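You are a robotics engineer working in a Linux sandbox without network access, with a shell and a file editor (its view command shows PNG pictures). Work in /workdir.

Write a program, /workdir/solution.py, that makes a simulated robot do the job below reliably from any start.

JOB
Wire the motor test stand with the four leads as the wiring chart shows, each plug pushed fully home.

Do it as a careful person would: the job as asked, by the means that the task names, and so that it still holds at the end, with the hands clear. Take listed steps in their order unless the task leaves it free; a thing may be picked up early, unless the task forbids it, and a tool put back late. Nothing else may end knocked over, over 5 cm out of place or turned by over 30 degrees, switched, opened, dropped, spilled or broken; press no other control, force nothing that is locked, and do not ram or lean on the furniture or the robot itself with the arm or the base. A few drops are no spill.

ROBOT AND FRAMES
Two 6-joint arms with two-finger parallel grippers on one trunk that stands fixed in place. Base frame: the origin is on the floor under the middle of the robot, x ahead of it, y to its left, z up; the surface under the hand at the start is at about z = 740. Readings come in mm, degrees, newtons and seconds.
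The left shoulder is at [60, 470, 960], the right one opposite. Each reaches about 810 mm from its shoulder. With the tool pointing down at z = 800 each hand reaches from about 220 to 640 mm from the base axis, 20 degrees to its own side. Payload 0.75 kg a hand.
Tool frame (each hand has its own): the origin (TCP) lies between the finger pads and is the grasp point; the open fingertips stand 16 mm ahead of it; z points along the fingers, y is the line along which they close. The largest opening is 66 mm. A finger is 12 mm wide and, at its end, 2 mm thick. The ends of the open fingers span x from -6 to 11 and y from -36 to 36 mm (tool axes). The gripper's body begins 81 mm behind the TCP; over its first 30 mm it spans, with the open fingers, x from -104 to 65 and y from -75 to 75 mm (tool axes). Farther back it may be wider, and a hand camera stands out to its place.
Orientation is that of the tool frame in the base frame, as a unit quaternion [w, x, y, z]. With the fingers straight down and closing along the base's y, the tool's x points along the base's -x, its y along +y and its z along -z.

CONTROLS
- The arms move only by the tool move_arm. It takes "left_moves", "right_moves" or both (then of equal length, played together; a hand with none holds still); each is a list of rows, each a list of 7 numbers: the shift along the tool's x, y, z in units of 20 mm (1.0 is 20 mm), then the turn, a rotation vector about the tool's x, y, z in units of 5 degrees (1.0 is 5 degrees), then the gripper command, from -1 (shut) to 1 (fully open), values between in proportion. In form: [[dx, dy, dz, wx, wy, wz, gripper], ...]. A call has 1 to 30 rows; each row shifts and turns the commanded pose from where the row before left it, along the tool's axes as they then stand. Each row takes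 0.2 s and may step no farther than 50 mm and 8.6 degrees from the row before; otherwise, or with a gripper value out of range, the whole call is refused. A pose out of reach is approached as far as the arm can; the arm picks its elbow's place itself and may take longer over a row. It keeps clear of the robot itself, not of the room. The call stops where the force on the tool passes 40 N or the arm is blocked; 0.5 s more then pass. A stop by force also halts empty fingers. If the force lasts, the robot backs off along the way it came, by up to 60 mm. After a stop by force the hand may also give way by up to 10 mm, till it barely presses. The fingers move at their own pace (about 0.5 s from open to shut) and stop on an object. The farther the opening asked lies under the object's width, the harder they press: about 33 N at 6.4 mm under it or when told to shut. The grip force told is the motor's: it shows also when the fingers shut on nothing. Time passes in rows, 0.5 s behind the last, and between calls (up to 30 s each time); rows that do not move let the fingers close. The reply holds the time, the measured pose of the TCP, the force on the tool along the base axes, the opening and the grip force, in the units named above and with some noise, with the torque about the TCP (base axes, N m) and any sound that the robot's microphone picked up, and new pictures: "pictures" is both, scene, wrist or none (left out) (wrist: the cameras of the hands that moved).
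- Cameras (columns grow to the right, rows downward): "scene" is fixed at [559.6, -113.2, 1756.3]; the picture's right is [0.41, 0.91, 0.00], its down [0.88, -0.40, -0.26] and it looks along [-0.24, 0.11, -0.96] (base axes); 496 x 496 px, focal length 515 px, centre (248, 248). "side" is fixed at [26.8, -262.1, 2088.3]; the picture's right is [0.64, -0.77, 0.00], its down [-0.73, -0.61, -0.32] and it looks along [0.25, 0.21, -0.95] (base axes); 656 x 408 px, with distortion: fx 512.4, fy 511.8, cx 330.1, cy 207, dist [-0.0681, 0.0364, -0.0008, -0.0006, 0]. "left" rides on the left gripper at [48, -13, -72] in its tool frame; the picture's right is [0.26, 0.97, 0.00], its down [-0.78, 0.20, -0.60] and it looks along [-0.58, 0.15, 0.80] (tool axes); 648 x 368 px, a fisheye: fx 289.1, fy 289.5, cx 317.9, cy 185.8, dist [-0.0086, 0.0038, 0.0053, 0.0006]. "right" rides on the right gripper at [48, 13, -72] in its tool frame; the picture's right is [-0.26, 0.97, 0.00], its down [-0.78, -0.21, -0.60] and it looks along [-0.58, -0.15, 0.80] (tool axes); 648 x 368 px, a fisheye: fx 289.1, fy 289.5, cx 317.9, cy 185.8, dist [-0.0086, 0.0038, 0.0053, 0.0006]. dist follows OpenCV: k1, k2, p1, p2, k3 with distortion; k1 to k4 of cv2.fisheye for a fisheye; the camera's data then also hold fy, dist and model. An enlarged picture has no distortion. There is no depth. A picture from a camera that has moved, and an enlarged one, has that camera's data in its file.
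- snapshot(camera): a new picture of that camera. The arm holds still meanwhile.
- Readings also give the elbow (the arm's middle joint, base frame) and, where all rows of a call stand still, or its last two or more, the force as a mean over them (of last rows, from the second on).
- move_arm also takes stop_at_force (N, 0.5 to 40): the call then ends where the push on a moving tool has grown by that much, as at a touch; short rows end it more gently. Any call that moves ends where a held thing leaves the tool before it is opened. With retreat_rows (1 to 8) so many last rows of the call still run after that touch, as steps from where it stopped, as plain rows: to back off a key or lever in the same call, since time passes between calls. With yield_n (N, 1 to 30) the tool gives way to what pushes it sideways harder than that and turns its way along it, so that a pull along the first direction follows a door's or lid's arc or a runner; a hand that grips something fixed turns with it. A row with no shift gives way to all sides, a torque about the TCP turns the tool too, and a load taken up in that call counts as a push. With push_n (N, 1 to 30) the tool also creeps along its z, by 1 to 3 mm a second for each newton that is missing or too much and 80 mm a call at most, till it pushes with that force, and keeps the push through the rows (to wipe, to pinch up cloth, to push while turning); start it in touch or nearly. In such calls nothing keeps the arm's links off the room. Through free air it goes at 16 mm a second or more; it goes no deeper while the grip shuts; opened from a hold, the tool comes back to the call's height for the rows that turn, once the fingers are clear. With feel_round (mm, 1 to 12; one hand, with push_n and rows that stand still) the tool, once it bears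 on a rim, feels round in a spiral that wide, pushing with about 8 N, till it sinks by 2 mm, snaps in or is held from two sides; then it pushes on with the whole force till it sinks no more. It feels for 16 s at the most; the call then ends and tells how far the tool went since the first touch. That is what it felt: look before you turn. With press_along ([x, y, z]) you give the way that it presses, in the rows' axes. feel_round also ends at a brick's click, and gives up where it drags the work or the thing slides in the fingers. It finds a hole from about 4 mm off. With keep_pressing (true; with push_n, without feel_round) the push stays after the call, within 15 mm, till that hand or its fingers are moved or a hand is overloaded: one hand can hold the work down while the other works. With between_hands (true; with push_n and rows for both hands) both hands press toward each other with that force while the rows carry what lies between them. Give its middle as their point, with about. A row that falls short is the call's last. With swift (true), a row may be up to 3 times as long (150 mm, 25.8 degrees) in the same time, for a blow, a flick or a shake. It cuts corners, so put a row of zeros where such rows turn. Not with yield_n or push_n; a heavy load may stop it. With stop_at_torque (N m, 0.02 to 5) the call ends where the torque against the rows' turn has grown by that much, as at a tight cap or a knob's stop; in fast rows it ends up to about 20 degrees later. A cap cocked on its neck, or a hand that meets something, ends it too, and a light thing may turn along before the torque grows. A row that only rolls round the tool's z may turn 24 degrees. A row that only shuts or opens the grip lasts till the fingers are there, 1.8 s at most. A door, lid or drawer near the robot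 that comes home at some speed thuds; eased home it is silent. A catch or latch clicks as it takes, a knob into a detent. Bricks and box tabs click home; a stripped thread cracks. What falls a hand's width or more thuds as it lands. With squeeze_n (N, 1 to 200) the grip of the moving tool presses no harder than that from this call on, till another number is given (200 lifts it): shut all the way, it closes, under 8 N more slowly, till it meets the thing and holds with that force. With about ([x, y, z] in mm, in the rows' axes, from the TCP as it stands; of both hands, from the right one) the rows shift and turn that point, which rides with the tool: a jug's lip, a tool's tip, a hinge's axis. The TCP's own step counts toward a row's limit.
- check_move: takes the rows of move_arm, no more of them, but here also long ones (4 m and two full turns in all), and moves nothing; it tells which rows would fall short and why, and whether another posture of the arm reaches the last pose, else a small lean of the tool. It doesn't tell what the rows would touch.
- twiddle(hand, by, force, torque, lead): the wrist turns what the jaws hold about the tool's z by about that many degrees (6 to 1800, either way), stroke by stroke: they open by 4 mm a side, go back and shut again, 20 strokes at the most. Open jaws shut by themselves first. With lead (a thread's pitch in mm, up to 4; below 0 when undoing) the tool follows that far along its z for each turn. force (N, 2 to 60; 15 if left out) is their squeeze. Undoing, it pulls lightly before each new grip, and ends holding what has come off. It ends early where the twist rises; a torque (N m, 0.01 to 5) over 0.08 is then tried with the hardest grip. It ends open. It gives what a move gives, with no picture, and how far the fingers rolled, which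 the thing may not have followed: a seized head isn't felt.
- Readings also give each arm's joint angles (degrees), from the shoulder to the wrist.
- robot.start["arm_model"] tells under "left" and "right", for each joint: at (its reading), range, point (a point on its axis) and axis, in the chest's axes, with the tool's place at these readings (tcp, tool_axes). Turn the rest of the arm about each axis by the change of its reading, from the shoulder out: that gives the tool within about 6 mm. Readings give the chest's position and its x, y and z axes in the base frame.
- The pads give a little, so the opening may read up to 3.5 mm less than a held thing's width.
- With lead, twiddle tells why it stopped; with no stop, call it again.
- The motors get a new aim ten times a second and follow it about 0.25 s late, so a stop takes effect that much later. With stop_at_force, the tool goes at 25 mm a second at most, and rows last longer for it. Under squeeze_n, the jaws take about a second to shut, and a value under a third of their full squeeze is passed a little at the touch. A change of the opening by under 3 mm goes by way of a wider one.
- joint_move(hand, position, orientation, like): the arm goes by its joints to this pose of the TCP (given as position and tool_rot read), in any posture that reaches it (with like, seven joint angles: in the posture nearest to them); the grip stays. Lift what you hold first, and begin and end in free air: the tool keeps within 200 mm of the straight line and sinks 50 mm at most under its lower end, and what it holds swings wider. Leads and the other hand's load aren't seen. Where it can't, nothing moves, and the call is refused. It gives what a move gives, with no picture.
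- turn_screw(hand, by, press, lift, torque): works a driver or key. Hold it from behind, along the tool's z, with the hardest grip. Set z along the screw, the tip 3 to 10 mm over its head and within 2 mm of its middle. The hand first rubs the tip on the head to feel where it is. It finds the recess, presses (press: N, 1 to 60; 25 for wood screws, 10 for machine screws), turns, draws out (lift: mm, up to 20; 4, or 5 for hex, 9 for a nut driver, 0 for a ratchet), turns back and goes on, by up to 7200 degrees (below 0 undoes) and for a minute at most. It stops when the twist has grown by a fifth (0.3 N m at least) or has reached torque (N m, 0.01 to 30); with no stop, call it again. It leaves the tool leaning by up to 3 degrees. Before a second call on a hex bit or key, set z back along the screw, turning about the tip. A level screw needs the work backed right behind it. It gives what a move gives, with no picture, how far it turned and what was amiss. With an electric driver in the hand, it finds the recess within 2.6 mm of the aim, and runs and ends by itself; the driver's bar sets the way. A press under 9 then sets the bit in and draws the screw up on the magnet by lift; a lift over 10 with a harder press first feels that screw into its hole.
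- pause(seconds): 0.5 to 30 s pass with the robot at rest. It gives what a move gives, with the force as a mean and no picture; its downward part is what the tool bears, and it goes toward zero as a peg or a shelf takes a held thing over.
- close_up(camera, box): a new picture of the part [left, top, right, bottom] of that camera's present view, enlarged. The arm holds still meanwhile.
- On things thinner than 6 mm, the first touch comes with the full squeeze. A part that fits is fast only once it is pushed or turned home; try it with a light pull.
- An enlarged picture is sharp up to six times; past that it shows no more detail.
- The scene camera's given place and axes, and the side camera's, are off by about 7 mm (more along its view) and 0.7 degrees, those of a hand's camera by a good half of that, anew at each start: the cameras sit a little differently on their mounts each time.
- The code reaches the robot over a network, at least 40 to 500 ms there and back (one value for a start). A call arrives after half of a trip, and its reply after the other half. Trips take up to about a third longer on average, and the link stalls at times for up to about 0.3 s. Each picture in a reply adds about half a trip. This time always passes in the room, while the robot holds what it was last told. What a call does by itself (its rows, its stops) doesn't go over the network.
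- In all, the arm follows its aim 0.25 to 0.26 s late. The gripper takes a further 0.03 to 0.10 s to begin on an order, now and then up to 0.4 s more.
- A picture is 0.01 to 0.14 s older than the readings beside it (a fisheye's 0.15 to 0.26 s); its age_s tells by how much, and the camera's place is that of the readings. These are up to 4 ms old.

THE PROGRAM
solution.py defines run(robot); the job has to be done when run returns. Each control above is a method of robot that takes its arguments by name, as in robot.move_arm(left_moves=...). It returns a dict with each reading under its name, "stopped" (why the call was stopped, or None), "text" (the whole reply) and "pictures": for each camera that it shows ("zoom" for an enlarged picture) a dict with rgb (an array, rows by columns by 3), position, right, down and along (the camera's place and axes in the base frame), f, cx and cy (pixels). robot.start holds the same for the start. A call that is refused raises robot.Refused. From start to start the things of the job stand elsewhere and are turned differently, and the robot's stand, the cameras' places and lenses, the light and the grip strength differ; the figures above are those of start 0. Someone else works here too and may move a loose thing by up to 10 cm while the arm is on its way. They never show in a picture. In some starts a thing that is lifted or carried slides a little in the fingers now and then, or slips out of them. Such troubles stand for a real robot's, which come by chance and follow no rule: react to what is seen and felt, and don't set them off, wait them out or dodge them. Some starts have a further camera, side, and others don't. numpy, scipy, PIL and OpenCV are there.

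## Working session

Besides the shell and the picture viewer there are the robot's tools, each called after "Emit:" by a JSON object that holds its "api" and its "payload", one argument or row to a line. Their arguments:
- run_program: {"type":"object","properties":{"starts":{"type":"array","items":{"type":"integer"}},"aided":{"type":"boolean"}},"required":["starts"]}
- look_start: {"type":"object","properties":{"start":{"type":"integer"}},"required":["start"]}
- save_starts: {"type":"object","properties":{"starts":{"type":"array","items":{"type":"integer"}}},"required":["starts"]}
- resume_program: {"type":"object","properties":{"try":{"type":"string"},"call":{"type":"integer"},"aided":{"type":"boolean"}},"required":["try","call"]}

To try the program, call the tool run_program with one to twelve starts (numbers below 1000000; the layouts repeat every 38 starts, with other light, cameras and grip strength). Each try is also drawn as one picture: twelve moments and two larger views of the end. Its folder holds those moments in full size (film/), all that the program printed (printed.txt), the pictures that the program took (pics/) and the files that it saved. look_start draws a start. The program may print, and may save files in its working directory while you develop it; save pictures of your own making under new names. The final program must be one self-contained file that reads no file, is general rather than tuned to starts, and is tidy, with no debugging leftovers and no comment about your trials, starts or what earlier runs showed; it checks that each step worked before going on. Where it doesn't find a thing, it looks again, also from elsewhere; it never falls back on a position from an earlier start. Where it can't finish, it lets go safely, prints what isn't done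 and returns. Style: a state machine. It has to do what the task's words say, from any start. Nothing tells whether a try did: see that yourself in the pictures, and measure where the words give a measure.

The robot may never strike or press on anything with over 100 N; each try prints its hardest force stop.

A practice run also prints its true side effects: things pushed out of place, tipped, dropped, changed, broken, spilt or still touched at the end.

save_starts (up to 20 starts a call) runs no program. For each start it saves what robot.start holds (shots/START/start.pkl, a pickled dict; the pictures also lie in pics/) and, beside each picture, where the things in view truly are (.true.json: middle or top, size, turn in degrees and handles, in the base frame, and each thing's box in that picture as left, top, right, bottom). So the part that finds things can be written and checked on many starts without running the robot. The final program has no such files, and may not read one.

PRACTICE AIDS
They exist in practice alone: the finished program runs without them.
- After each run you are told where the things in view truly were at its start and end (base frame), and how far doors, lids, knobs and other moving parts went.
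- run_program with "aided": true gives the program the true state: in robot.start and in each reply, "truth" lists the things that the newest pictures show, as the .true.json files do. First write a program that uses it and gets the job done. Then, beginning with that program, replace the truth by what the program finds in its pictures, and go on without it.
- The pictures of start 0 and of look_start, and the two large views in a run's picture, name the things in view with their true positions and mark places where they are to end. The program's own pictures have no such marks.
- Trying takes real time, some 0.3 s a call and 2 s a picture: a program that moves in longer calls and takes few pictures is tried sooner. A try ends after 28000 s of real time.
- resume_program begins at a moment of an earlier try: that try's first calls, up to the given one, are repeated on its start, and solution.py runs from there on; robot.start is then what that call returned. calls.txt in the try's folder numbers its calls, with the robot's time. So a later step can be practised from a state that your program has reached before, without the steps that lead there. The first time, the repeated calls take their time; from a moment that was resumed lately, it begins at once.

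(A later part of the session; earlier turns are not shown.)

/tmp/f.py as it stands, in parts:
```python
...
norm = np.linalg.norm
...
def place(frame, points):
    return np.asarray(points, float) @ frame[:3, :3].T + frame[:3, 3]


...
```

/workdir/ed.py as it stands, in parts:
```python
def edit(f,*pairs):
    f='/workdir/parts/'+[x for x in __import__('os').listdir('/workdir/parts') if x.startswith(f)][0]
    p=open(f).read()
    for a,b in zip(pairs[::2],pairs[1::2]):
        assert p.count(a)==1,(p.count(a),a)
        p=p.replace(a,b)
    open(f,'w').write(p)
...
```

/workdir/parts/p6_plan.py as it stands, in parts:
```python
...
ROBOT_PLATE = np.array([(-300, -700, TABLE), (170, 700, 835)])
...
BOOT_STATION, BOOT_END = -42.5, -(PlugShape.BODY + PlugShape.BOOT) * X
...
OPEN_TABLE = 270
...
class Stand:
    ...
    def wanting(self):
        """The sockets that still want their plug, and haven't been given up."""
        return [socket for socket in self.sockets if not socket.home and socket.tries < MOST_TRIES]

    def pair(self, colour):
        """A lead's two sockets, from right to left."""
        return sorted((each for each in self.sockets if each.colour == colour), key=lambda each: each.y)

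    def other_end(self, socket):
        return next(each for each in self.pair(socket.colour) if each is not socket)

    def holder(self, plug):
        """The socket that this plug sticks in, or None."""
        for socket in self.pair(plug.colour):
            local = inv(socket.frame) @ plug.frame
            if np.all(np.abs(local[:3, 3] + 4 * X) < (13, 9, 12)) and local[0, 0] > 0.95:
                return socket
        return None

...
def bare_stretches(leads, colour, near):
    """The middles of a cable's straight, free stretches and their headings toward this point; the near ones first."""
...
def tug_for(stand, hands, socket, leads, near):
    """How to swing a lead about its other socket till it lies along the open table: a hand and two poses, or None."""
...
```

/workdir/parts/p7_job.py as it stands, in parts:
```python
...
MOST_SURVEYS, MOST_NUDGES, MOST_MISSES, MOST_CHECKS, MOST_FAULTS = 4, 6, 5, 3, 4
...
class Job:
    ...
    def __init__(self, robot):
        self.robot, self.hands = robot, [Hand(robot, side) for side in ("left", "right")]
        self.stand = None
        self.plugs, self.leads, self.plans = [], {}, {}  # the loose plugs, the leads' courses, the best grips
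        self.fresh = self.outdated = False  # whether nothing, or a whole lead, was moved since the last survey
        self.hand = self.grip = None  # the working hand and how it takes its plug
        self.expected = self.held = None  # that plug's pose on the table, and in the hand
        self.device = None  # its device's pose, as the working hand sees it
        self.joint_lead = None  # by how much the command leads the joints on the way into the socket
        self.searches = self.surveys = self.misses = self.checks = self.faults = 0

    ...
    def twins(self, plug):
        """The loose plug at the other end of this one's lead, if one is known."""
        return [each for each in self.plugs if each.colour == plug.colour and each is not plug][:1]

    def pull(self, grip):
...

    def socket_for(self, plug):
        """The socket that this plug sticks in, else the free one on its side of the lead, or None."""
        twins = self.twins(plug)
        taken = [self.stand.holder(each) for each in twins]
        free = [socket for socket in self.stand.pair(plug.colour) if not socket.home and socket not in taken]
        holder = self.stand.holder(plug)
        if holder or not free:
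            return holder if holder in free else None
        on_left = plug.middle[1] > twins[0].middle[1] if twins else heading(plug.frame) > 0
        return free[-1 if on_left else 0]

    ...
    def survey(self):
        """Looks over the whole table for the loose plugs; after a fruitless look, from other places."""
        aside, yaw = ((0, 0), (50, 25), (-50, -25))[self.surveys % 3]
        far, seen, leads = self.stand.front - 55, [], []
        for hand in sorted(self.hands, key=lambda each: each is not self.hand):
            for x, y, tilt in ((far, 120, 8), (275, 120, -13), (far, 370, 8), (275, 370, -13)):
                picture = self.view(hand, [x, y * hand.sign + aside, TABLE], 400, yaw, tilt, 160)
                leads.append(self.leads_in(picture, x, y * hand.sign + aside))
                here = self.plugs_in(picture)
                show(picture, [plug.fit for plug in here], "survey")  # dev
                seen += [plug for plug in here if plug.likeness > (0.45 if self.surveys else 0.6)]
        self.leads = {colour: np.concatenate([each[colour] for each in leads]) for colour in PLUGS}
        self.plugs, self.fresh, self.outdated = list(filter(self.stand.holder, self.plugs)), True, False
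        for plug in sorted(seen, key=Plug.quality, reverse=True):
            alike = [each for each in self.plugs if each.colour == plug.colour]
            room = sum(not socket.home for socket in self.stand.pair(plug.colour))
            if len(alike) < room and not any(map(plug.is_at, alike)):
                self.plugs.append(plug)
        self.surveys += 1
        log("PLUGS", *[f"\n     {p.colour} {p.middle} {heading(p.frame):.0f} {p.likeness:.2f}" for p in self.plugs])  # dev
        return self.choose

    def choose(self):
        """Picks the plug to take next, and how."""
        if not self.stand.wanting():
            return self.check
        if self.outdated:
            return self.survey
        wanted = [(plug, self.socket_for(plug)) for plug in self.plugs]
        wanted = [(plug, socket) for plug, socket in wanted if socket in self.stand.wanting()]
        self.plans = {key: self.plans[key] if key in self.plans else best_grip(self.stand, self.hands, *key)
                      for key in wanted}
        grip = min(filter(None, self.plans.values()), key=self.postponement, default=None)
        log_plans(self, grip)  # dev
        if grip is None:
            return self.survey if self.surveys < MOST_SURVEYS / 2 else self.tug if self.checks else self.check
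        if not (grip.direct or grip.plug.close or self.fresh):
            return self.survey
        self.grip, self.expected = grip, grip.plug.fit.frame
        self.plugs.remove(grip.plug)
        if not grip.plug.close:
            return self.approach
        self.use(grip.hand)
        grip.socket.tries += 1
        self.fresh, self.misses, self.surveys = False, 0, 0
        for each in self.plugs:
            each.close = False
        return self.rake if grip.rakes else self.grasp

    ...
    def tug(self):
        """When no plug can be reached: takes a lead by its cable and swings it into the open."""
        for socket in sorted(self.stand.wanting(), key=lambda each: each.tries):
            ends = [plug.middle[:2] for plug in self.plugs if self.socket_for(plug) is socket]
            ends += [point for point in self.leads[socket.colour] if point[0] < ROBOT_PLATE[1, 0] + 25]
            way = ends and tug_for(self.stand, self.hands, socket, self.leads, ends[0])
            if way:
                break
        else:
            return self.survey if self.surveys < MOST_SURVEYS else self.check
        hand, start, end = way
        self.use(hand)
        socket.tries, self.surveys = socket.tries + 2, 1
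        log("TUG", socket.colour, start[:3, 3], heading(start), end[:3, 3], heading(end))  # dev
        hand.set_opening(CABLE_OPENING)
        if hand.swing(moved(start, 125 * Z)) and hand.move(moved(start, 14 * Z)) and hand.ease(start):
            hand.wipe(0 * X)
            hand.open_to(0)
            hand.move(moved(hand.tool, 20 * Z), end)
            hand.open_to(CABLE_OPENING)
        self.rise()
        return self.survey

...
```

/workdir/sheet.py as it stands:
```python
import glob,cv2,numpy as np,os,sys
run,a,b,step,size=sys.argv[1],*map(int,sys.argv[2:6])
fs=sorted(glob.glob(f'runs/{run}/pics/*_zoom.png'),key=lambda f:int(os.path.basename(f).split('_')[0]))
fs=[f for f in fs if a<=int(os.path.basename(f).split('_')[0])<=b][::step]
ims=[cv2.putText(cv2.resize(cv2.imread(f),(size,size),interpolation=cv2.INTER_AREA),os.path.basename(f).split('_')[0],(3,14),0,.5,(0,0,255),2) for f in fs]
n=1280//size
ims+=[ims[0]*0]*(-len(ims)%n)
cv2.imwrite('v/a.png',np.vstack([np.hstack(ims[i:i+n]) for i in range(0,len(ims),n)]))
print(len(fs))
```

View /workdir/v/a.png

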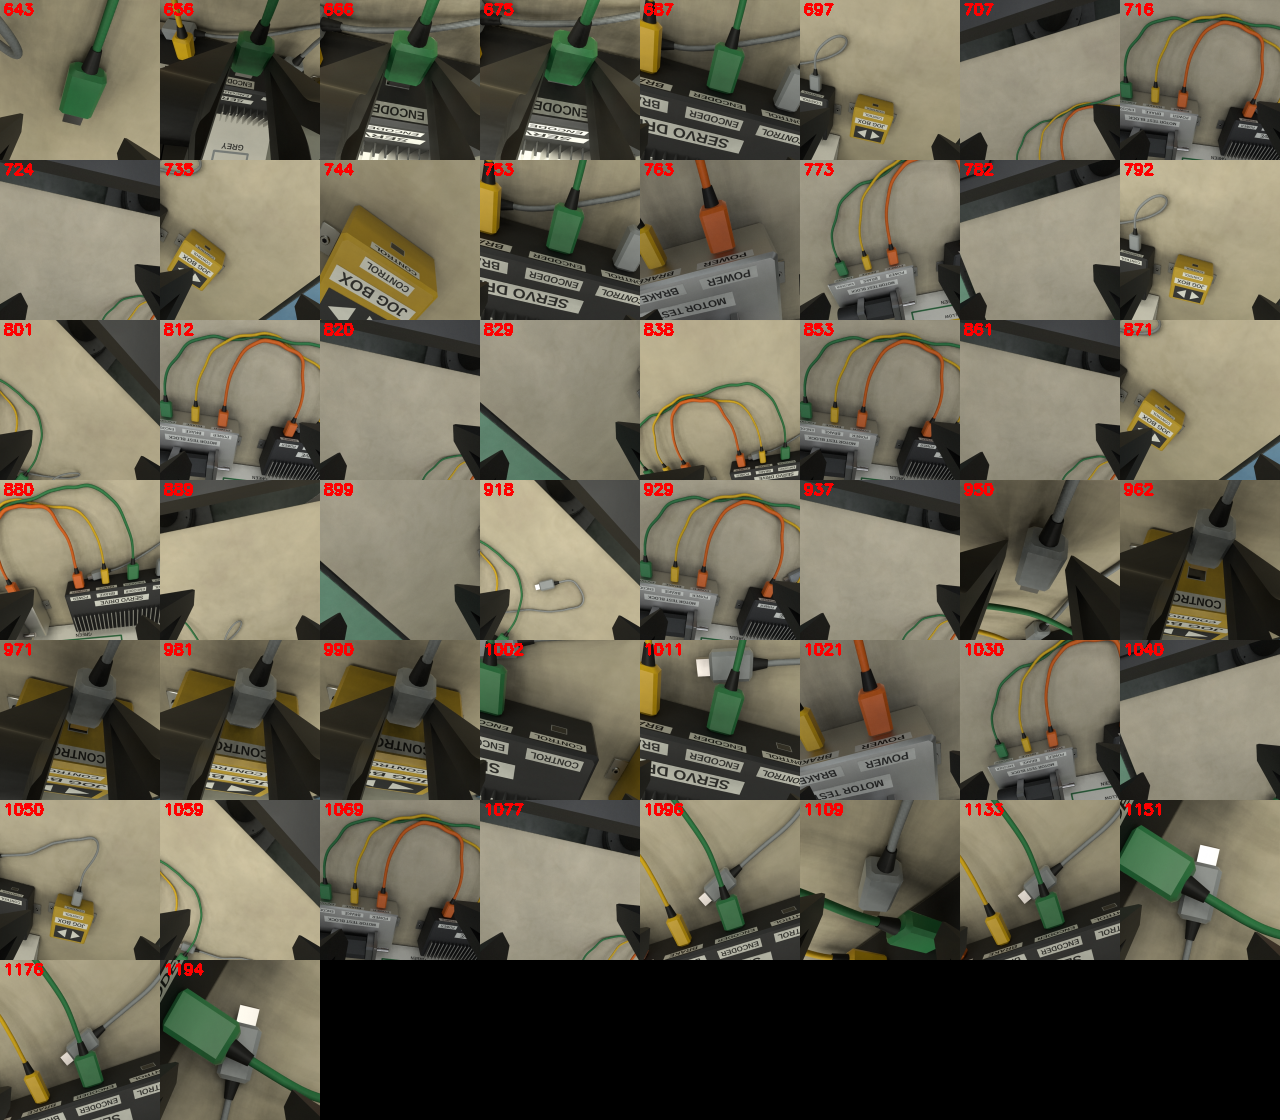

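```bash
cd /workdir && cat parts/p6*.py
```

```text
# ---------------------------------------------------------------------------- planning

ROBOT_PLATE = np.array([(-300, -700, TABLE), (170, 700, 835)])
PLUG_IN_SOCKET = np.array([(-48, -11, -11), (0, 11, 11)])
BOOT_STATION, BOOT_END = -42.5, -(PlugShape.BODY + PlugShape.BOOT) * X
CABLE_OPENING = 26
MOST_ROLL, MOST_TRIES = 50, 14
EASY_SPAN = 220
"""With its boots this far apart, even the shortest lead is slack."""
LEAD_SLACK = 55
"""A lead on the table straightens by about this much before its far plug follows a pull."""
OPEN_TABLE = 270
"""From this x on, the robot's plate doesn't hinder a grip."""


def gap_to(box, points):
    """How near any of the points comes to a box (its two corners); below 0 inside it."""
    beyond = np.maximum(box[0] - points, points - box[1])
    return (norm(np.maximum(beyond, 0), axis=1) + np.minimum(beyond.max(axis=1), 0)).min()


@dataclass(eq=False)
class Socket:
    """A socket, and what has been tried with its plug: failed grips, places where it has lain, turns given to it."""
    device: str
    colour: str
    frame: np.ndarray
    home: bool = False
    tries: int = 0
    failed: list = field(default_factory=list)
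    places: list = field(default_factory=list)
    turnovers: list = field(default_factory=list)

    @property
    def y(self):
        return self.frame[1, 3]

    @property
    def on_device(self):
        return pose(DEVICES[self.device].sockets[self.colour] * Y)


class Stand:
    """The devices' poses and their sockets."""

    def __init__(self, devices):
        self.devices = devices
        self.sockets = [Socket(name, colour, frame @ pose(y * Y))
                        for name, frame in devices.items() for colour, y in DEVICES[name].sockets.items()]
        self.obstacles = [(inv(frame), box) for name, frame in devices.items() for box in DEVICES[name].boxes]
        self.obstacles.append((np.eye(4), ROBOT_PLATE))
        self.front = min(frame[0, 3] for frame in devices.values())

    def wanting(self):
        """The sockets that still want their plug, and haven't been given up."""
        return [socket for socket in self.sockets if not socket.home and socket.tries < MOST_TRIES]

    def pair(self, colour):
        """A lead's two sockets, from right to left."""
        return sorted((each for each in self.sockets if each.colour == colour), key=lambda each: each.y)

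    def other_end(self, socket):
        return next(each for each in self.pair(socket.colour) if each is not socket)

    def holder(self, plug):
        """The socket that this plug sticks in, or None."""
        for socket in self.pair(plug.colour):
            local = inv(socket.frame) @ plug.frame
            if np.all(np.abs(local[:3, 3] + 4 * X) < (13, 9, 12)) and local[0, 0] > 0.95:
                return socket
        return None

    def screens(self):
        devices = [(DEVICES[name].solid, frame, 4) for name, frame in self.devices.items()]
        return devices + [(PLUGS[socket.colour].body, socket.frame, 5) for socket in self.sockets if socket.home]

    def clearance(self, tool, opening):
        """The gap between a hand in this pose and the devices, the plugs in them or the robot's plate."""
        points = place(tool, hand_points(opening))
        plugs = [(inv(socket.frame), PLUG_IN_SOCKET) for socket in self.sockets
                 if socket.home and abs(socket.y - tool[1, 3]) < 100]
        return min(gap_to(box, place(back, points)) for back, box in self.obstacles + plugs)


class Surroundings:
    """The other leads beside a plug, on top of it and hanging over it, in the plug's own axes."""

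    def __init__(self, plug, stand):
        picture, (width, height) = plug.picture, plug.size
        screens = [*stand.screens(), *picture.fingers(2), *PLUGS[plug.colour].screens(plug.fit.frame, 1.5)[:3]]
        others = [colour for colour in PLUGS if colour != plug.colour]
        leads = np.max([picture.masks[colour] for colour in others], axis=0)
        bodies = np.max([picture.thick_masks[colour] for colour in others], axis=0)
        self.ground = corners(np.arange(-66, 10, 2), np.arange(-35, 36, 2), [4 - height / 2])
        points = place(plug.frame, self.ground)
        seen = picture.shows(points) & ~picture.hidden(points, screens)
        self.leads, self.bodies = (seen & (picture.values(mask, points) > 0.6) for mask in (leads, bodies))
        self.top = corners(np.arange(-31, -2, 2), np.arange(4 - width / 2, width / 2 - 3, 2), [height / 2])
        self.covering = picture.values(leads, place(plug.frame, self.top)) > 0.6
        self.covered = bool(self.covering.mean() > 0.04)
        plugged = [picture.masks[colour] for colour in others if any(socket.home for socket in stand.pair(colour))]
        self.hanging = np.zeros(len(points), bool)
        for mask, up in itertools.product(plugged, (0, 7, 14, 22, 30)):
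            self.hanging |= picture.shows(points + up * Z) & (picture.values(mask, points + up * Z) > 0.6)

    def hindrance(self, station, opening, raised):
        """How much other leads are in the way of fingers that come down at this station."""
        along, aside = self.ground[:, 0] - station, np.abs(self.ground[:, 1]) - opening / 2
        under_tips, beside = (np.abs(along + 1) < 9) & (aside < 4), (np.abs(along + 2) < 14) & (aside < 11)
        cable, hanging, body = (4 * (each & under_tips).sum() for each in (self.leads, self.hanging, self.bodies))
        cover = (self.covering & (np.abs(self.top[:, 0] - station) < 11)).mean()
        return (min(cable / 100, 1) + (0 if raised else min(cable / 5, 6)) + min(hanging / 8, 16)
                + min(body / 5, 14) + (self.bodies & beside).sum() / 15 + min(100 * cover, 14) + 3 * self.covered)


@dataclass
class Grip:
    """A way to take a plug: to plug it in (direct), or else only to lay it down in a better place.

    The fingers close at the station along the plug, with their tips past its axis by depth. A plug on
    its side is taken by its round boot, and rolled by turnover before it is laid down. A rake is no
    grip: the shut fingers come down aside of the cable, to draw it away from the robot's plate.
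    """
    plug: Plug
    socket: Socket
    hand: Hand
    tilt: float
    opening: float
    station: float = MIDDLE[0]
    depth: float = 4.0
    roll: float = 0.0
    yaw: float = 0.0
    direct: bool = True
    covered: bool = False
    hindrance: float = 0.0
    cost: float = 0.0
    turnover: float = 0.0
    aside: float = 0.0

    @property
    def rakes(self):
        return self.aside != 0

    @property
    def loose_opening(self):
        """The opening that lets the plug go."""
        return 16 if self.station == BOOT_STATION else self.plug.size[0] + 14

    def tool(self, frame, up=0.0):
        """The hand's pose at a plug in this pose, drawn back by up."""
        at_station = frame @ pose((self.station, self.aside, 0), self.roll * X)
        return at_station @ tool_pose((up - self.depth) * Z, self.yaw, self.tilt) @ pose(-FINGERTIP * Z)

    def held(self):
        """The plug's pose in the hand; the fingers roll the body square, but not the round boot."""
        return inv(self.tool(pose(turn=-self.roll * (self.station != BOOT_STATION) * X)))


def pose_cost(stand, hand, tool, opening, margin):
    """What it costs that a pose is near an obstacle or the end of the arm's range; infinite if it can't be taken.

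    The robot keeps a hand off its plate by its own reckoning, and as if the fingers were wide open.
    """
    spare = hand.chain.spare_reach(tool)
    gap = stand.clearance(tool, opening) if spare > 8 else 0
    joints = hand.chain.posture(tool) if gap > 2 else None
    off_plate = 0 if joints is None else gap_to(ROBOT_PLATE, place(hand.as_read(joints), hand_points(FULL_OPENING)))
    return np.inf if off_plate < 4 else 0.6 * max(0, margin - min(gap, off_plate - 2)) + 0.1 * max(0, 30 - spare)


def grip_cost(stand, grip, frame):
    """What it costs to take a plug in this pose with this grip and, if it is direct, to plug it in."""
    hand, tool, near = grip.hand, grip.tool(frame), grip.tool(frame, 45)
    cost = pose_cost(stand, hand, tool, grip.opening, 12) * (1 + len(grip.socket.failed))
    if (np.isinf(cost) or np.isinf(pose_cost(stand, hand, near, grip.opening, 0))
            or hand.chain.posture(hand.chain.drawn_in(moved(near, 80 * Z))) is None):
        return np.inf
    later = (grip.socket.frame if grip.direct else frame @ pose(turn=grip.turnover * X)) @ inv(grip.held())
    cost += pose_cost(stand, hand, later, grip.plug.size[0], 8) if grip.direct else 0
    return cost if cost < np.inf and hand.chain.glides(tool, later) else np.inf


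def fingertip_depth(plug, station, opening, roll, tilt, height):
    """How far past a plug's axis the fingertips get when the lowest is this high, and how much they then grip."""
    roll, tilt, skew = np.radians(np.abs([roll, tilt, roll - plug.lean]))
    depth = (plug.axis_height - height - (opening / 2 + 1.6) * np.sin(roll)) / np.cos(roll) - 5 * np.sin(tilt)
    corner = plug.size[0] / 2 * np.sin(skew) - (plug.size[1] / 2 - 2.5) * np.cos(skew)
    return depth, depth - corner * (station != BOOT_STATION)


def turnover_for(plug, socket, station, roll):
    """By how much a grip with this roll can roll the plug toward lying flat, and what the rest costs."""
    if not plug.on_side or station != BOOT_STATION:
        return 0.0, 25.0 * plug.on_side
    needed = 180 * (roll < 0) - plug.roll
    turnover = np.clip(needed, -MOST_ROLL - roll, MOST_ROLL - roll)
    return turnover, ((needed - turnover) / 28) ** 2 + 3 * sum(each * turnover > 0 for each in socket.turnovers)


def grip_kinds(plug, socket):
    """The kinds of grip that suit a plug: whether it is direct, and its stations, tilts, yaws and rolls."""
    rolls = (-34, -26, -18, -10, 0, 10, 18, 26, 34)
    yield False, (-17, -26, -8), (0, 20, -20, 35), (0, 180), rolls
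    yield False, [BOOT_STATION], (14, 28), (0, 180), [roll for roll in rolls if abs(roll) > 20 or not plug.on_side]
    if not plug.on_side and len(socket.failed) < 3:
        near_square = [roll for roll in range(-35, 36, 7) if abs(roll - plug.lean) < 25]
        yield True, (-17, -22, -13, -26), (20, 15, 10, 27, 34), [0], near_square


def grips_on_table(plug, socket, hands, around):
    """All grips worth thinking of, with what they cost before reach and clearance are looked at."""
    for direct, stations, tilts, yaws, rolls in grip_kinds(plug, socket):
        failed = [each for each in socket.failed if each.direct == direct]
        for station, slack, raised in itertools.product(stations, (14, 8), (False, True)):
            opening = slack + (9 if station == BOOT_STATION else plug.size[0])
            height = 6.5 if raised else 2 if direct else 0.5
            hindrance = around.hindrance(station, opening, raised)
            base = (0 if direct else 7) + hindrance + 0.6 * raised + 0.5 * (slack < 10) + 0.1 * abs(station + 17)
            base += 0.4 * sum(each.station == station for each in failed) ** 2
            for slant, yaw, roll in itertools.product(tilts, yaws, rolls):
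                tilt, skew = -slant if yaw else slant, abs(roll - plug.lean)
                depth, bite = fingertip_depth(plug, station, opening, roll, tilt, height)
                turnover, cost = turnover_for(plug, socket, station, roll)
                cost += base + 0.06 * abs(tilt - 20 * direct) + 0.05 * abs(roll) + 0.1 * skew * direct + yaw / 180
                cost += 0.4 * max(0, 6 - bite)
                cost += sum(max(0, 1.2 - (abs(each.roll - roll) + abs(each.tilt - tilt) + abs(each.yaw - yaw)) / 25)
                            for each in failed)
                for hand in hands if bite > 1.2 else []:
                    yield Grip(plug, socket, hand, tilt, opening, station, min(depth, 8), roll, yaw, direct,
                               around.covered, hindrance, cost, turnover)


def rakes_for(plug, socket, hands):
    """The ways to rake a plug away from the robot's plate; after a miss, from farther along its cable."""
    if plug.middle[0] > OPEN_TABLE or abs(plug.frame[0, 1]) < 0.6 or plug.frame[2, 2] < 0.99:
        return
    misses = sum(norm(each[:2] - plug.frame[:2, 3]) < 8 for each in socket.places)
    tilts, stations, gaps = (-20, -28, -36), (-48, -70, -100, -130, -170), (13, 17, 22)
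    for hand, tilt, station, gap in itertools.product(hands, tilts, stations, gaps):
        cost = 5 + 2 * misses + 0.03 * abs(tilt) + 0.025 * abs(station + 48 + 45 * misses)
        cost += max(0, 13 - station / 20 - gap) / 3
        if place(plug.frame, station * X)[0] < OPEN_TABLE - 30:
            yield Grip(plug, socket, hand, tilt, 8, station, plug.size[1] / 2 - 8, yaw=-heading(plug.frame),
                       direct=False, cost=cost, aside=-gap * np.sign(plug.frame[0, 1]))


def best_grip(stand, hands, plug, socket):
    """The cheapest grip that works, or None."""
    if stand.holder(plug):
        grips = [Grip(plug, socket, hand, tilt, plug.size[0] + 14, cost=0.06 * abs(tilt - 20))
                 for hand in hands for tilt in (15, 20, 27, 34)]
    else:
        grips = [*grips_on_table(plug, socket, hands, Surroundings(plug, stand)), *rakes_for(plug, socket, hands)]
    best, lowest = None, np.inf
    for grip in sorted(grips, key=lambda each: each.cost):
        if grip.cost >= lowest:
            break
        grip.cost += grip_cost(stand, grip, plug.frame)
        if grip.cost < lowest:
            best, lowest = grip, grip.cost
    return best


def other_leads(leads, colour):
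    return KDTree(np.concatenate([points for each, points in leads.items() if each != colour]))


def bare_stretches(leads, colour, near):
    """The middles of a cable's straight, free stretches and their headings toward this point; the near ones first."""
    own, others = KDTree(leads[colour]), other_leads(leads, colour)
    for point in sorted(own.data[::5], key=lambda each: abs(norm(each - near) - 70)):
        stretch = own.data[own.query_ball_point(point, 20)]
        if len(stretch) > 12 and others.query(point)[0] > CABLE_OPENING:
            spreads, axes = np.linalg.eigh(np.cov(stretch.T))
            x, y = axes[:, 1] * np.sign(axes[:, 1] @ (near - point))
            if spreads[0] < 12:
                yield stretch.mean(axis=0), np.degrees(np.arctan2(y, x))


def tug_for(stand, hands, socket, leads, near):
    """How to swing a lead about its other socket till it lies along the open table: a hand and two poses, or None."""
    anchor, x = place(stand.other_end(socket).frame, BOOT_END)[:2], OPEN_TABLE + 50
    for middle, outward in bare_stretches(leads, socket.colour, near):
        side = np.sign(middle[1] - anchor[1] + 60 * np.sign(socket.y - anchor[1]))
        y = anchor[1] + side * np.sqrt(max(0, norm(middle - anchor) ** 2 - (x - anchor[0]) ** 2))
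        turn = np.clip(wrapped(90 * side - outward), -80, 80)
        for tilt, hand, yaw in itertools.product((0, 20, -20), hands, (outward, outward + 180)):
            start = tool_pose([*middle, TABLE + 4], yaw, tilt) @ pose(-FINGERTIP * Z)
            end = tool_pose([x, y, TABLE + 24], yaw + turn, tilt) @ pose(-FINGERTIP * Z)
            costs = (pose_cost(stand, hand, each, CABLE_OPENING, 12) for each in (start, moved(start, 125 * Z), end))
            if all(cost < 2 for cost in costs) and hand.chain.glides(start, end):
                return hand, start, end
    return None


def pull_for(stand, socket, twin, leads):
    """How far along y to draw the plug for this socket, so that its twin comes out past the plugged leads; or 0.

    A plug that is carried over a lead which its cable passes under links the two. Leads that belong one
    within the other have the slack for that; leads that belong side by side would pull each other out.
    """
    other, course, farthest = stand.other_end(socket), KDTree(leads[socket.colour]), -np.inf
    way = np.sign(socket.y - other.y)
    for colour in PLUGS:
        beside = all(each.home and way * each.y < way * other.y for each in stand.pair(colour))
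        if beside and (course.query(leads[colour])[0] < 12).sum() > 4:
            farthest = max(farthest, *(way * each.y for each in stand.pair(colour)))
    overlap = farthest + 30 - way * twin.middle[1]
    return way * (overlap + LEAD_SLACK) if overlap > 0 else 0.0


def free_places(stand, grip, now, leads):
    """Poses on the table for a plug that is now held in this pose: first the near ones that are clear of leads.

    If its twin is plugged in, the lead must stay slack, and not be bent back so that it springs away.
    """
    socket, other = grip.socket, stand.other_end(grip.socket)
    anchor = place(other.frame, BOOT_END)
    longest = max(EASY_SPAN, *(norm(place(each, BOOT_END) - anchor) + 5 for each in (now, grip.plug.frame)))
    footprint = corners(np.arange(-50, 11, 6), np.arange(-24, 25, 6), [0])
    xs, ys, places = np.arange(290, stand.front - 90, 25), now[1, 3] + np.arange(-200, 201, 25), []
    for x, y, turn in itertools.product(xs, ys, range(-90, 91, 30)):
        frame = pose([x, y, TABLE + grip.plug.size[1] / 2], (heading(now) + turn) * Z)
        span = place(frame, BOOT_END) - anchor
        if abs(y) < 470 and not (other.home and norm(span) > longest):
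            bent = other.home * (max(0, 0.4 - unit(span) @ frame[:3, 0]) + max(0, 1 - norm(span) / EASY_SPAN))
            crowding = (leads.query(place(frame, footprint)[:, :2], distance_upper_bound=5)[0] < 5).mean()
            used = sum(max(0, 1 - norm(frame[:2, 3] - each[:2]) / 50) for each in socket.places)
            way, turning = norm(frame[:2, 3] - now[:2, 3]), abs(turn) + abs(heading(frame))
            places.append((20 * crowding + 3 * used + 4 * bent + 0.012 * way + 0.01 * turning, frame))
    return [frame for _, frame in sorted(places, key=lambda each: each[0])]


def resting_place(stand, hands, grip, held, leads):
    """Where the hand can lay down the plug that it holds, so that it can then be taken and plugged in."""
    hand, socket, reachable = grip.hand, grip.socket, []
    next_grips = [Grip(grip.plug, socket, each, tilt, 36) for each in hands for tilt in (20, 30)]
    for frame in free_places(stand, grip, hand.tool @ held, leads):
        rolled = frame @ pose(turn=grip.turnover * X)
        tool = rolled @ inv(held)
        if (tool[2, 2] > -0.55 or pose_cost(stand, hand, tool, grip.loose_opening, 20) > 1
                or not hand.chain.glides(hand.tool, tool)):
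            continue
        if any(grip_cost(stand, each, frame) < 2.5 for each in next_grips):
            return rolled
        reachable.append(rolled)
    return min(reachable, key=lambda each: norm(each[:2, 3] - socket.frame[:2, 3]) + abs(heading(each)), default=None)
```

```bash
cd /workdir && python sheet.py 057_start284 876 962 1 213; sed -n '835,945p' runs/057_start284/calls.txt | awk '{printf "%s:%s:%s  ", $1,$2,$4}'
```

```text
23
835:939.8:pause  836:939.9:close_up  837:941.2:move_arm  838:942.3:pause  839:942.4:close_up  840:944.4:move_arm  841:945.5:pause  842:945.6:close_up  843:947.2:move_arm  844:948.3:pause  845:948.4:close_up  846:950.1:move_arm  847:954.7:move_arm  848:956.3:move_arm  849:958.1:move_arm  850:961.7:move_arm  851:962.8:move_arm  852:965.0:move_arm  853:966.8:move_arm  854:968.6:move_arm  855:969.4:joint_move  856:972.1:move_arm  857:973.2:pause  858:973.2:close_up  859:974.8:move_arm  860:975.9:pause  861:976.0:close_up  862:978.1:move_arm  863:979.2:pause  864:979.3:close_up  865:980.8:move_arm  866:981.9:pause  867:982.0:close_up  868:983.6:move_arm  869:985.8:move_arm  870:986.9:pause  871:987.0:close_up  872:988.3:pause  873:988.4:close_up  874:990.6:move_arm  875:991.7:pause  876:991.8:close_up  877:993.4:move_arm  878:994.4:pause  879:994.5:close_up  880:996.2:move_arm  881:998.3:move_arm  882:999.4:pause  883:999.5:close_up  884:1001.5:move_arm  885:1003.0:move_arm  886:1004.0:pause  887:1004.1:close_up  888:1005.4:move_arm  889:1006.4:move_arm  890:1008.0:move_arm  891:1009.1:pause  892:1009.1:close_up  893:1010.6:move_arm  894:1011.6:move_arm  895:1013.0:move_arm  896:1014.1:pause  897:1014.2:close_up  898:1017.6:move_arm  899:1018.7:pause  900:1018.7:close_up  901:1020.0:move_arm  902:1020.8:move_arm  903:1021.9:pause  904:1022.0:close_up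  905:1023.6:move_arm  906:1024.7:pause  907:1024.8:close_up  908:1026.4:move_arm  909:1027.5:pause  910:1027.5:close_up  911:1029.2:move_arm  912:1030.2:pause  913:1030.3:close_up  914:1031.9:move_arm  915:1033.0:pause  916:1033.2:close_up  917:1034.8:move_arm  918:1035.8:pause  919:1035.9:close_up  920:1037.5:move_arm  921:1038.6:pause  922:1038.7:close_up  923:1040.2:move_arm  924:1041.3:pause  925:1041.4:close_up  926:1043.0:move_arm  927:1044.1:pause  928:1044.2:close_up  929:1045.8:move_arm  930:1046.8:pause  931:1047.0:close_up  932:1048.5:move_arm  933:1049.5:move_arm  934:1051.3:move_arm  935:1052.5:move_arm  936:1053.6:pause  937:1053.7:close_up  938:1054.9:move_arm  939:1056.0:pause  940:1056.1:close_up  941:1057.8:move_arm  942:1058.9:pause  943:1059.0:close_up  944:1060.6:move_arm  945:1061.9:pause  
```

View /workdir/v/a.png

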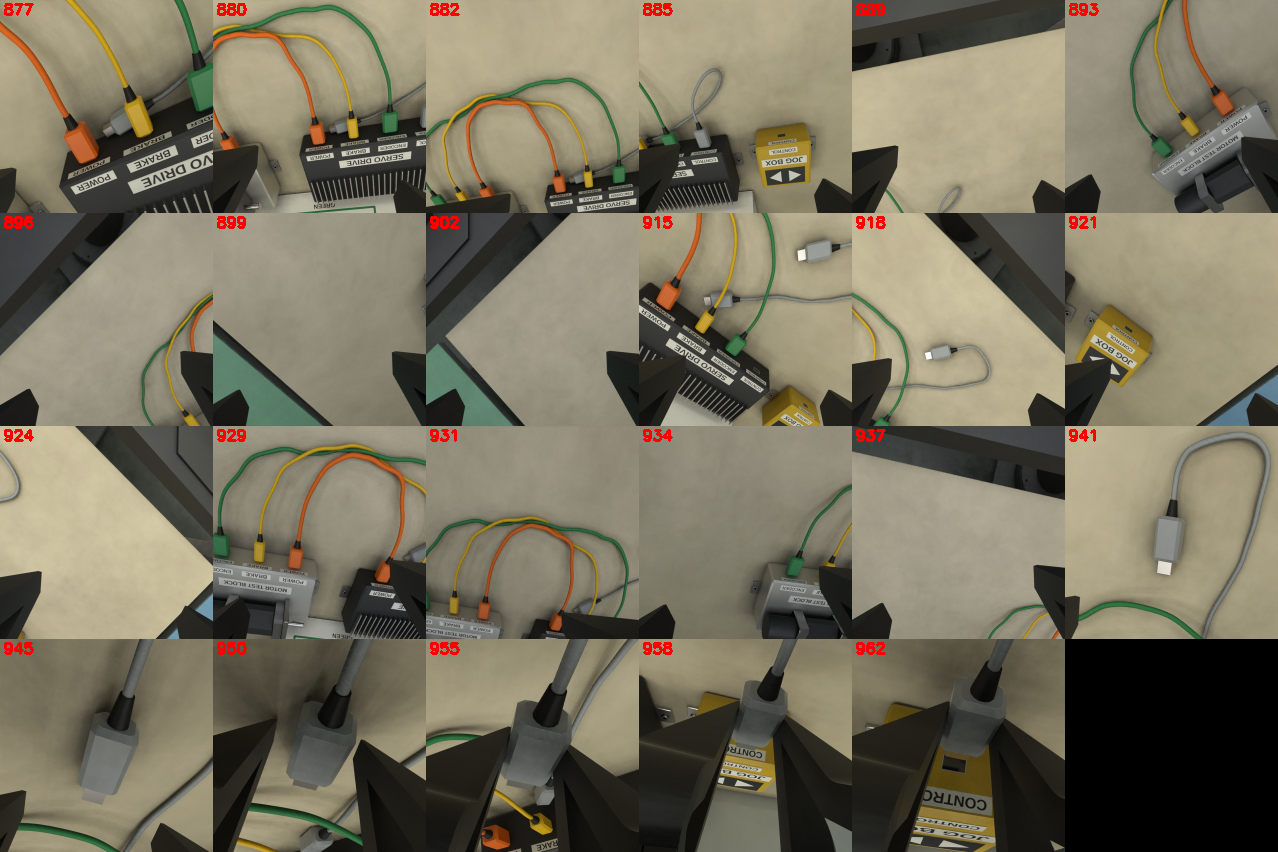

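```bash
cd /workdir && python sheet.py 057_start284 400 660 1 128
```

```text
71
```

View /workdir/v/a.png

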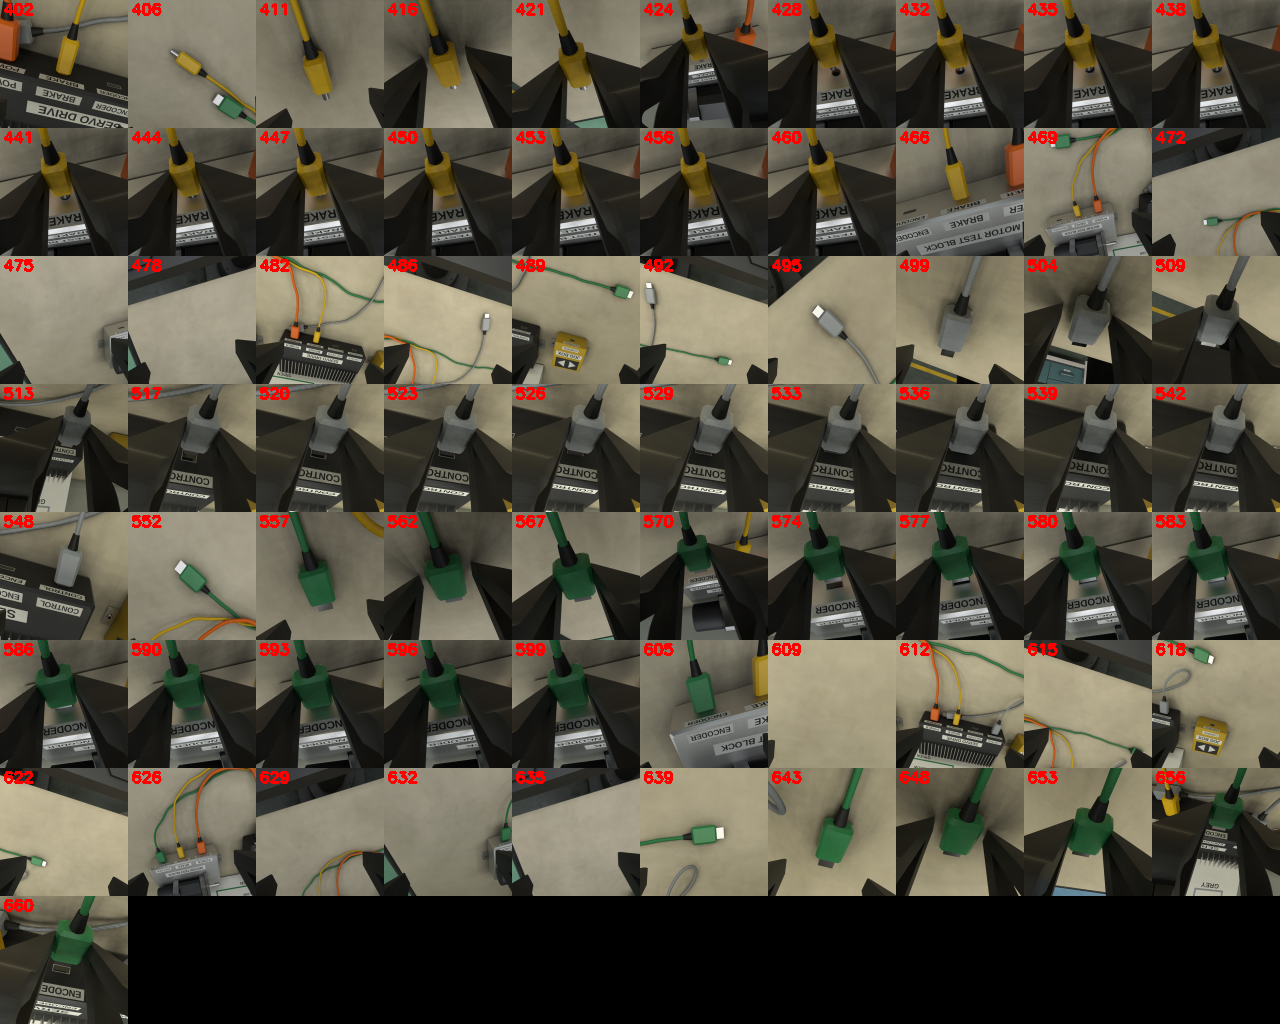

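```bash
cd /workdir && cp -r parts parts_old13 && cat ed.py final.sh && sed -n '/def survey/,/def choose/p' parts/p7_job.py && python - <<'EOF'
from ed import *
edit('p7',
'''        self.plugs, self.leads, self.plans = [], {}, {}  # the loose plugs, the leads' courses, the best grips
''',
'''        self.plugs, self.leads, self.plans = [], {}, {}  # the loose plugs, the leads' courses, the best grips
        self.ends = {}  # each lead's two plugs, from the last survey that showed both
''',
'''        """The loose plug at the other end of this one's lead, if one is known."""
        return [each for each in self.plugs if each.colour == plug.colour and each is not plug][:1]
''',
'''        """The loose plug at the other end of this one's lead, if one is known; a hidden one as it was last seen."""
        seen = [each for each in self.plugs if each.colour == plug.colour and each is not plug]
        if seen or any(socket.home for socket in self.stand.pair(plug.colour)):
            return seen[:1]
        return sorted(self.ends.get(plug.colour, []), key=lambda each: norm(each.middle - plug.middle))[-1:]
''',
'''    def socket_for(self, plug):
''',
'''    def way_to_tug(self, socket):
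        """How to draw the plug for this socket into the open by its cable, or None."""
        ends = [plug.middle[:2] for plug in self.plugs if self.socket_for(plug) is socket]
        ends += [point for point in self.leads[socket.colour] if point[0] < ROBOT_PLATE[1, 0] + 25]
        return tug_for(self.stand, self.hands, socket, self.leads, ends[0]) if ends else None

    def socket_for(self, plug):
''',
'''                self.plugs.append(plug)
        self.surveys += 1
''',
'''                self.plugs.append(plug)
                if alike:
                    self.ends[plug.colour] = [*alike, plug]
        self.surveys += 1
''',
'''        if not (grip.direct or grip.plug.close or self.fresh):
            return self.survey
''',
'''        stuck = len(grip.socket.failed) >= MOST_MISSES and self.stand.overhangs(grip.plug)
        if not self.fresh and (stuck or not (grip.direct or grip.plug.close)):
            return self.survey
        if stuck and self.way_to_tug(grip.socket):
            return self.tug
''',
'''        """When no plug can be reached: takes a lead by its cable and swings it into the open."""
        for socket in sorted(self.stand.wanting(), key=lambda each: each.tries):
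            ends = [plug.middle[:2] for plug in self.plugs if self.socket_for(plug) is socket]
            ends += [point for point in self.leads[socket.colour] if point[0] < ROBOT_PLATE[1, 0] + 25]
            way = ends and tug_for(self.stand, self.hands, socket, self.leads, ends[0])
            if way:
''',
'''        """When a plug can't be reached: takes its lead by the cable and swings it into the open."""
        for socket in sorted(self.stand.wanting(), key=lambda each: (-len(each.failed), each.tries)):
            way = self.way_to_tug(socket)
            if way:
''',
'''        socket.tries, self.surveys = socket.tries + 2, 1
''',
'''        socket.tries, socket.failed, self.surveys = socket.tries + 2, [], 1
''')
edit('p6',
'''    def screens(self):
        devices =''',
'''    def overhangs(self, plug):
        """Whether a loose plug lies under or close by a plug that is home."""
        near = [socket for socket in self.sockets if socket.home and abs(socket.y - plug.middle[1]) < 50]
        return bool(near) and plug.middle[0] > self.front - 80 and not self.holder(plug)

    def screens(self):
        devices =''',
'''    anchor, x = place(stand.other_end(socket).frame, BOOT_END)[:2], OPEN_TABLE + 50
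    for middle, outward in bare_stretches(leads, socket.colour, near):
        side = np.sign(middle[1] - anchor[1] + 60 * np.sign(socket.y - anchor[1]))
        y = anchor[1] + side * np.sqrt(max(0, norm(middle - anchor) ** 2 - (x - anchor[0]) ** 2))
''',
'''    anchor = place(stand.other_end(socket).frame, BOOT_END)[:2]
    for middle, outward in bare_stretches(leads, socket.colour, near):
        side, radius = np.sign(middle[1] - anchor[1] + 60 * np.sign(socket.y - anchor[1])), norm(middle - anchor)
        x = max(OPEN_TABLE + 50, anchor[0] - radius)
        y = anchor[1] + side * np.sqrt(max(0, radius ** 2 - (x - anchor[0]) ** 2))
''',
'''        if beside and (course.query(leads[colour])[0] < 12).sum() > 4:
''',
'''        if beside and (stand.overhangs(twin) or (course.query(leads[colour])[0] < 12).sum() > 4):
''')
EOF
diff -r parts_old13 parts | grep -c '^[<>]'; sed -n '/^class Plug[:(]/,/^def /p' parts/p4_find.py
```

```text
def edit(f,*pairs):
    f='/workdir/parts/'+[x for x in __import__('os').listdir('/workdir/parts') if x.startswith(f)][0]
    p=open(f).read()
    for a,b in zip(pairs[::2],pairs[1::2]):
        assert p.count(a)==1,(p.count(a),a)
        p=p.replace(a,b)
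    open(f,'w').write(p)
def between(f,a,b):
    f='/workdir/parts/'+[x for x in __import__('os').listdir('/workdir/parts') if x.startswith(f)][0]
    p=open(f).read(); assert p.count(a)==1,a
    i=p.index(a); return p[i:p.index(b,i+1)]
#!/bin/bash
# final.sh [out] : the self-contained build
cd /workdir; python - "${1:-solution.py}" <<'P'
import sys,glob
parts=[open(f).read().strip('\n') for f in sorted(glob.glob('parts/p[0-9]*.py'))]
s='\n\n\n'.join(parts)+'\n'
s=''.join(l for l in s.splitlines(True) if not l.rstrip().endswith('# dev'))
open(sys.argv[1],'w').write(s)
P
    def survey(self):
        """Looks over the whole table for the loose plugs; after a fruitless look, from other places."""
        aside, yaw = ((0, 0), (50, 25), (-50, -25))[self.surveys % 3]
        far, seen, leads = self.stand.front - 55, [], []
        for hand in sorted(self.hands, key=lambda each: each is not self.hand):
            for x, y, tilt in ((far, 120, 8), (275, 120, -13), (far, 370, 8), (275, 370, -13)):
                picture = self.view(hand, [x, y * hand.sign + aside, TABLE], 400, yaw, tilt, 160)
                leads.append(self.leads_in(picture, x, y * hand.sign + aside))
                here = self.plugs_in(picture)
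                show(picture, [plug.fit for plug in here], "survey")  # dev
                seen += [plug for plug in here if plug.likeness > (0.45 if self.surveys else 0.6)]
        self.leads = {colour: np.concatenate([each[colour] for each in leads]) for colour in PLUGS}
        self.plugs, self.fresh, self.outdated = list(filter(self.stand.holder, self.plugs)), True, False
        for plug in sorted(seen, key=Plug.quality, reverse=True):
            alike = [each for each in self.plugs if each.colour == plug.colour]
            room = sum(not socket.home for socket in self.stand.pair(plug.colour))
            if len(alike) < room and not any(map(plug.is_at, alike)):
                self.plugs.append(plug)
        self.surveys += 1
        log("PLUGS", *[f"\n     {p.colour} {p.middle} {heading(p.frame):.0f} {p.likeness:.2f}" for p in self.plugs])  # dev
        return self.choose

    def choose(self):
45
class Plug:
    """A plug as a picture shows it."""
    colour: str
    fit: Fit
    picture: Picture
    close: bool = False

    @cached_property
    def likeness(self):
        return likeness(self.picture, self.colour, self.fit.frame)

    def quality(self):
        return self.likeness + 0.5 * self.fit.share() - max(0, TABLE - 2 - self.middle[2]) / 40

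    def is_at(self, other):
        """Whether the other is a sight of the same plug."""
        return self.colour == other.colour and norm((self.middle - other.middle)[:2]) <= 30

    @property
    def middle(self):
        return place(self.fit.frame, MIDDLE)

    @property
    def roll(self):
        """How far it is rolled about its length; at 0 and at 180 it lies flat."""
        return np.degrees(np.arctan2(*self.fit.frame[2, 1:3])) % 180

    @property
    def on_side(self):
        return bool(PLUGS[self.colour].oblong and abs(self.roll - 90) < 38)

    @cached_property
    def lean(self):
        """How far it is rolled out of lying squarely on a face, as it is when it rests on a bevel."""
        period = 180 if PLUGS[self.colour].oblong else 90
        lean = (self.roll - 90 * self.on_side + period / 2) % period - period / 2
        return lean if self.close and abs(lean) > 12 and self.fit.share() > 0.65 else 0.0

    @cached_property
    def axis_height(self):
        """How high its axis lies over the table."""
        return (octagon(*self.size, 2.5) @ pose(turn=self.lean * X)[2, 1:3]).max()

    @property
    def size(self):
        """Its width and its height, as it lies."""
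        return (PLUGS[self.colour].width, PLUGS[self.colour].height)[::-1 if self.on_side else 1]

    @cached_property
    def frame(self):
        """Its pose without the roll; level, unless it is seen from close by to point up or down."""
        pitch = np.degrees(np.arcsin(-self.fit.frame[2, 0]))
        pitch = pitch if self.close and abs(pitch) > 5 else 0
        return pose(self.middle, heading(self.fit.frame) * Z) @ pose(turn=pitch * Y) @ pose(-MIDDLE)


def thick_spots(picture, colour, screens):
```

```bash
cd /workdir && ./final.sh && python lint.py solution.py; ls shots | head -3; sed -n '/^class Hand/,/def take/p' solution.py | head -50; grep -n "^DEVICES" -A22 solution.py | cut -c1-150; grep -n "^class Fit" -A14 solution.py
```

```text
unused local .octagon quarter
unused local .finger_section side
unused local .hand_points opening
unused local .finger_edges frame
unused local .finger_edges reach
unused local .PlugShape.screens frame
unused local .PlugShape.screens margin
unused local .DeviceShape.edges frame
unused local .Picture.slopes smooth
unused local .Picture.fingers self
unused local .Picture.fingers margin
unused local .Picture.thick_masks disc
unused local .Picture.edge_maps direction
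unused local .edges_near tangent
unused local .plug_at shifts
unused local .plug_near radius
unused local .plug_near middle
unused local .Hand.find_fingers spread
unused local .other_leads colour
unused local .calibrate.misfit offsets
unused local .calibrate.misfit places
unused local .Job.park self
unused local .Job.socket_for taken
unused local .Job.plugs_in self
unused local .Job.plugs_in picture
unused globals {'run'}
unused attrs {'__init__'}
self attrs never set {'BODY', 'STIFFNESS', 'SOCKET_HEIGHT', 'BOOT', 'TOP', 'USED'}
0
1
10
class Hand:
    """One arm with its gripper and camera. Its joints and poses are the readings, corrected by the offsets."""

    STIFFNESS = np.radians([70, 265, 220, 35, 60, 10])
    """Newton metres for each degree that a joint's command leads it."""

    def __init__(self, robot, side):
        self.robot, self.side, self.sign = robot, side, 1 if side == "left" else -1
        self.chain, self.lens = Chain(robot.start, side), robot.start["pictures"][side]
        self.mount = self.given_mount = inv(reading_pose(robot.start, side)) @ camera_pose(self.lens)
        self.offsets, self.friction_lead, self.grip, self.white = np.zeros(6), np.zeros(6), 1.0, np.full(3, 170.0)
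        self.read(robot.start)
        self.command, self.command_known = self.joints, True

    def correct(self, offsets):
        self.command, self.offsets = self.command + offsets - self.offsets, offsets
        self.read(self.reply)

    def read(self, reply):
        self.reply, self.opening = reply, reply[f"{self.side}_gripper_width"]
        self.locate(reading_pose(reply, self.side))

    def locate(self, tool_as_read):
        angles = np.array(self.reply[f"{self.side}_joint angles"])[Chain.USED]
        solved = self.chain.solve(tool_as_read, angles)
        self.joints = (angles if solved is None else solved) + self.offsets
        self.tool = self.chain.forward(self.joints)[0]

    def as_read(self, joints):
        """The tool's pose at these joint angles, as the robot reckons it."""
        return self.chain.forward(joints - self.offsets)[0]

    def send(self, commands):
        """Steps the command through these joint angles. False if the move was stopped or fell short."""
        poses = [self.as_read(joints) for joints in (self.command, *commands)]
        poses = poses[:1] + [each for start, end in zip(poses, poses[1:]) for each in between(start, end, 48, 8.3)]
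        steps = [inv(start) @ end for start, end in zip(poses, poses[1:])]
        rows = [[*(step[:3, 3] / 20).tolist(), *(turn_of(step) / 5).tolist(), self.grip] for step in steps]
        for first in range(0, len(rows), 30):
            self.read(self.robot.move_arm(**{f"{self.side}_moves": rows[first:first + 30]}))
            if self.reply["stopped"] or "out of reach" in self.reply["text"]:
                self.forget_command()
                return False
        self.command = commands[-1]
        return True

    def forget_command(self):
        self.command, self.command_known, self.friction_lead = self.joints, False, np.zeros(6)

    def restate_command(self):
235:DEVICES = {
236-    "servo drive": DeviceShape(254, 120, {"orange": -90, "yellow": -30, "green": 30, "grey": 90},
237-                               (0.32, 0.33, 0.39), BRIGHT),
238-    "motor block": DeviceShape(200, 120, {"green": -60, "yellow": 0, "orange": 60}, (0.8, 0.84, 0.94), EITHER),
239-    "jog box": DeviceShape(90, 76, {"grey": 0}, (1.0, 0.88, 0.33), EITHER),
240-}
241-"""The wiring chart: each device's sockets, named by the colour of the lead that belongs there."""
242-
243-
244-# ---------------------------------------------------------------------------- pictures
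245-
246-MAP_BORDER = 160
247-
248-
249-class Picture:
250-    """An enlarged picture from a hand camera, with the pose of the tool that took it."""
251-
252-    def __init__(self, data, tool, mount, opening, white):
253-        self.rgb = data["rgb"]
254-        self.f, self.centre = data["f"], np.array([data["cx"], data["cy"]]) - 0.5
255-        self.tool, self.camera, self.opening, self.white = tool, tool @ mount, opening, white
256-        self.eye = self.camera[:3, 3]
257-        self.noise = max(0.15, 1.5 * float(np.median(np.abs(self.slopes()[0].mean(axis=2)))))
404:class Fit:
405-    """A fitted pose, with the marks used and how far each was confirmed by an edge (0 to 1)."""
406-    frame: np.ndarray
407-    marks: Marks
408-    confirmed: np.ndarray
409-
410-    def share(self, *kinds):
411-        chosen = np.isin(self.marks.kinds, kinds) if kinds else np.ones(len(self.confirmed), bool)
412-        return float(self.confirmed[chosen].mean()) if chosen.sum() >= 6 else 0.0
413-
414-    def gain(self):
415-        return float((self.confirmed - 0.35).sum())
416-
417-
418-def fit_edges(picture, model, start, expected, pivot, spread, reaches, mask=None):
```

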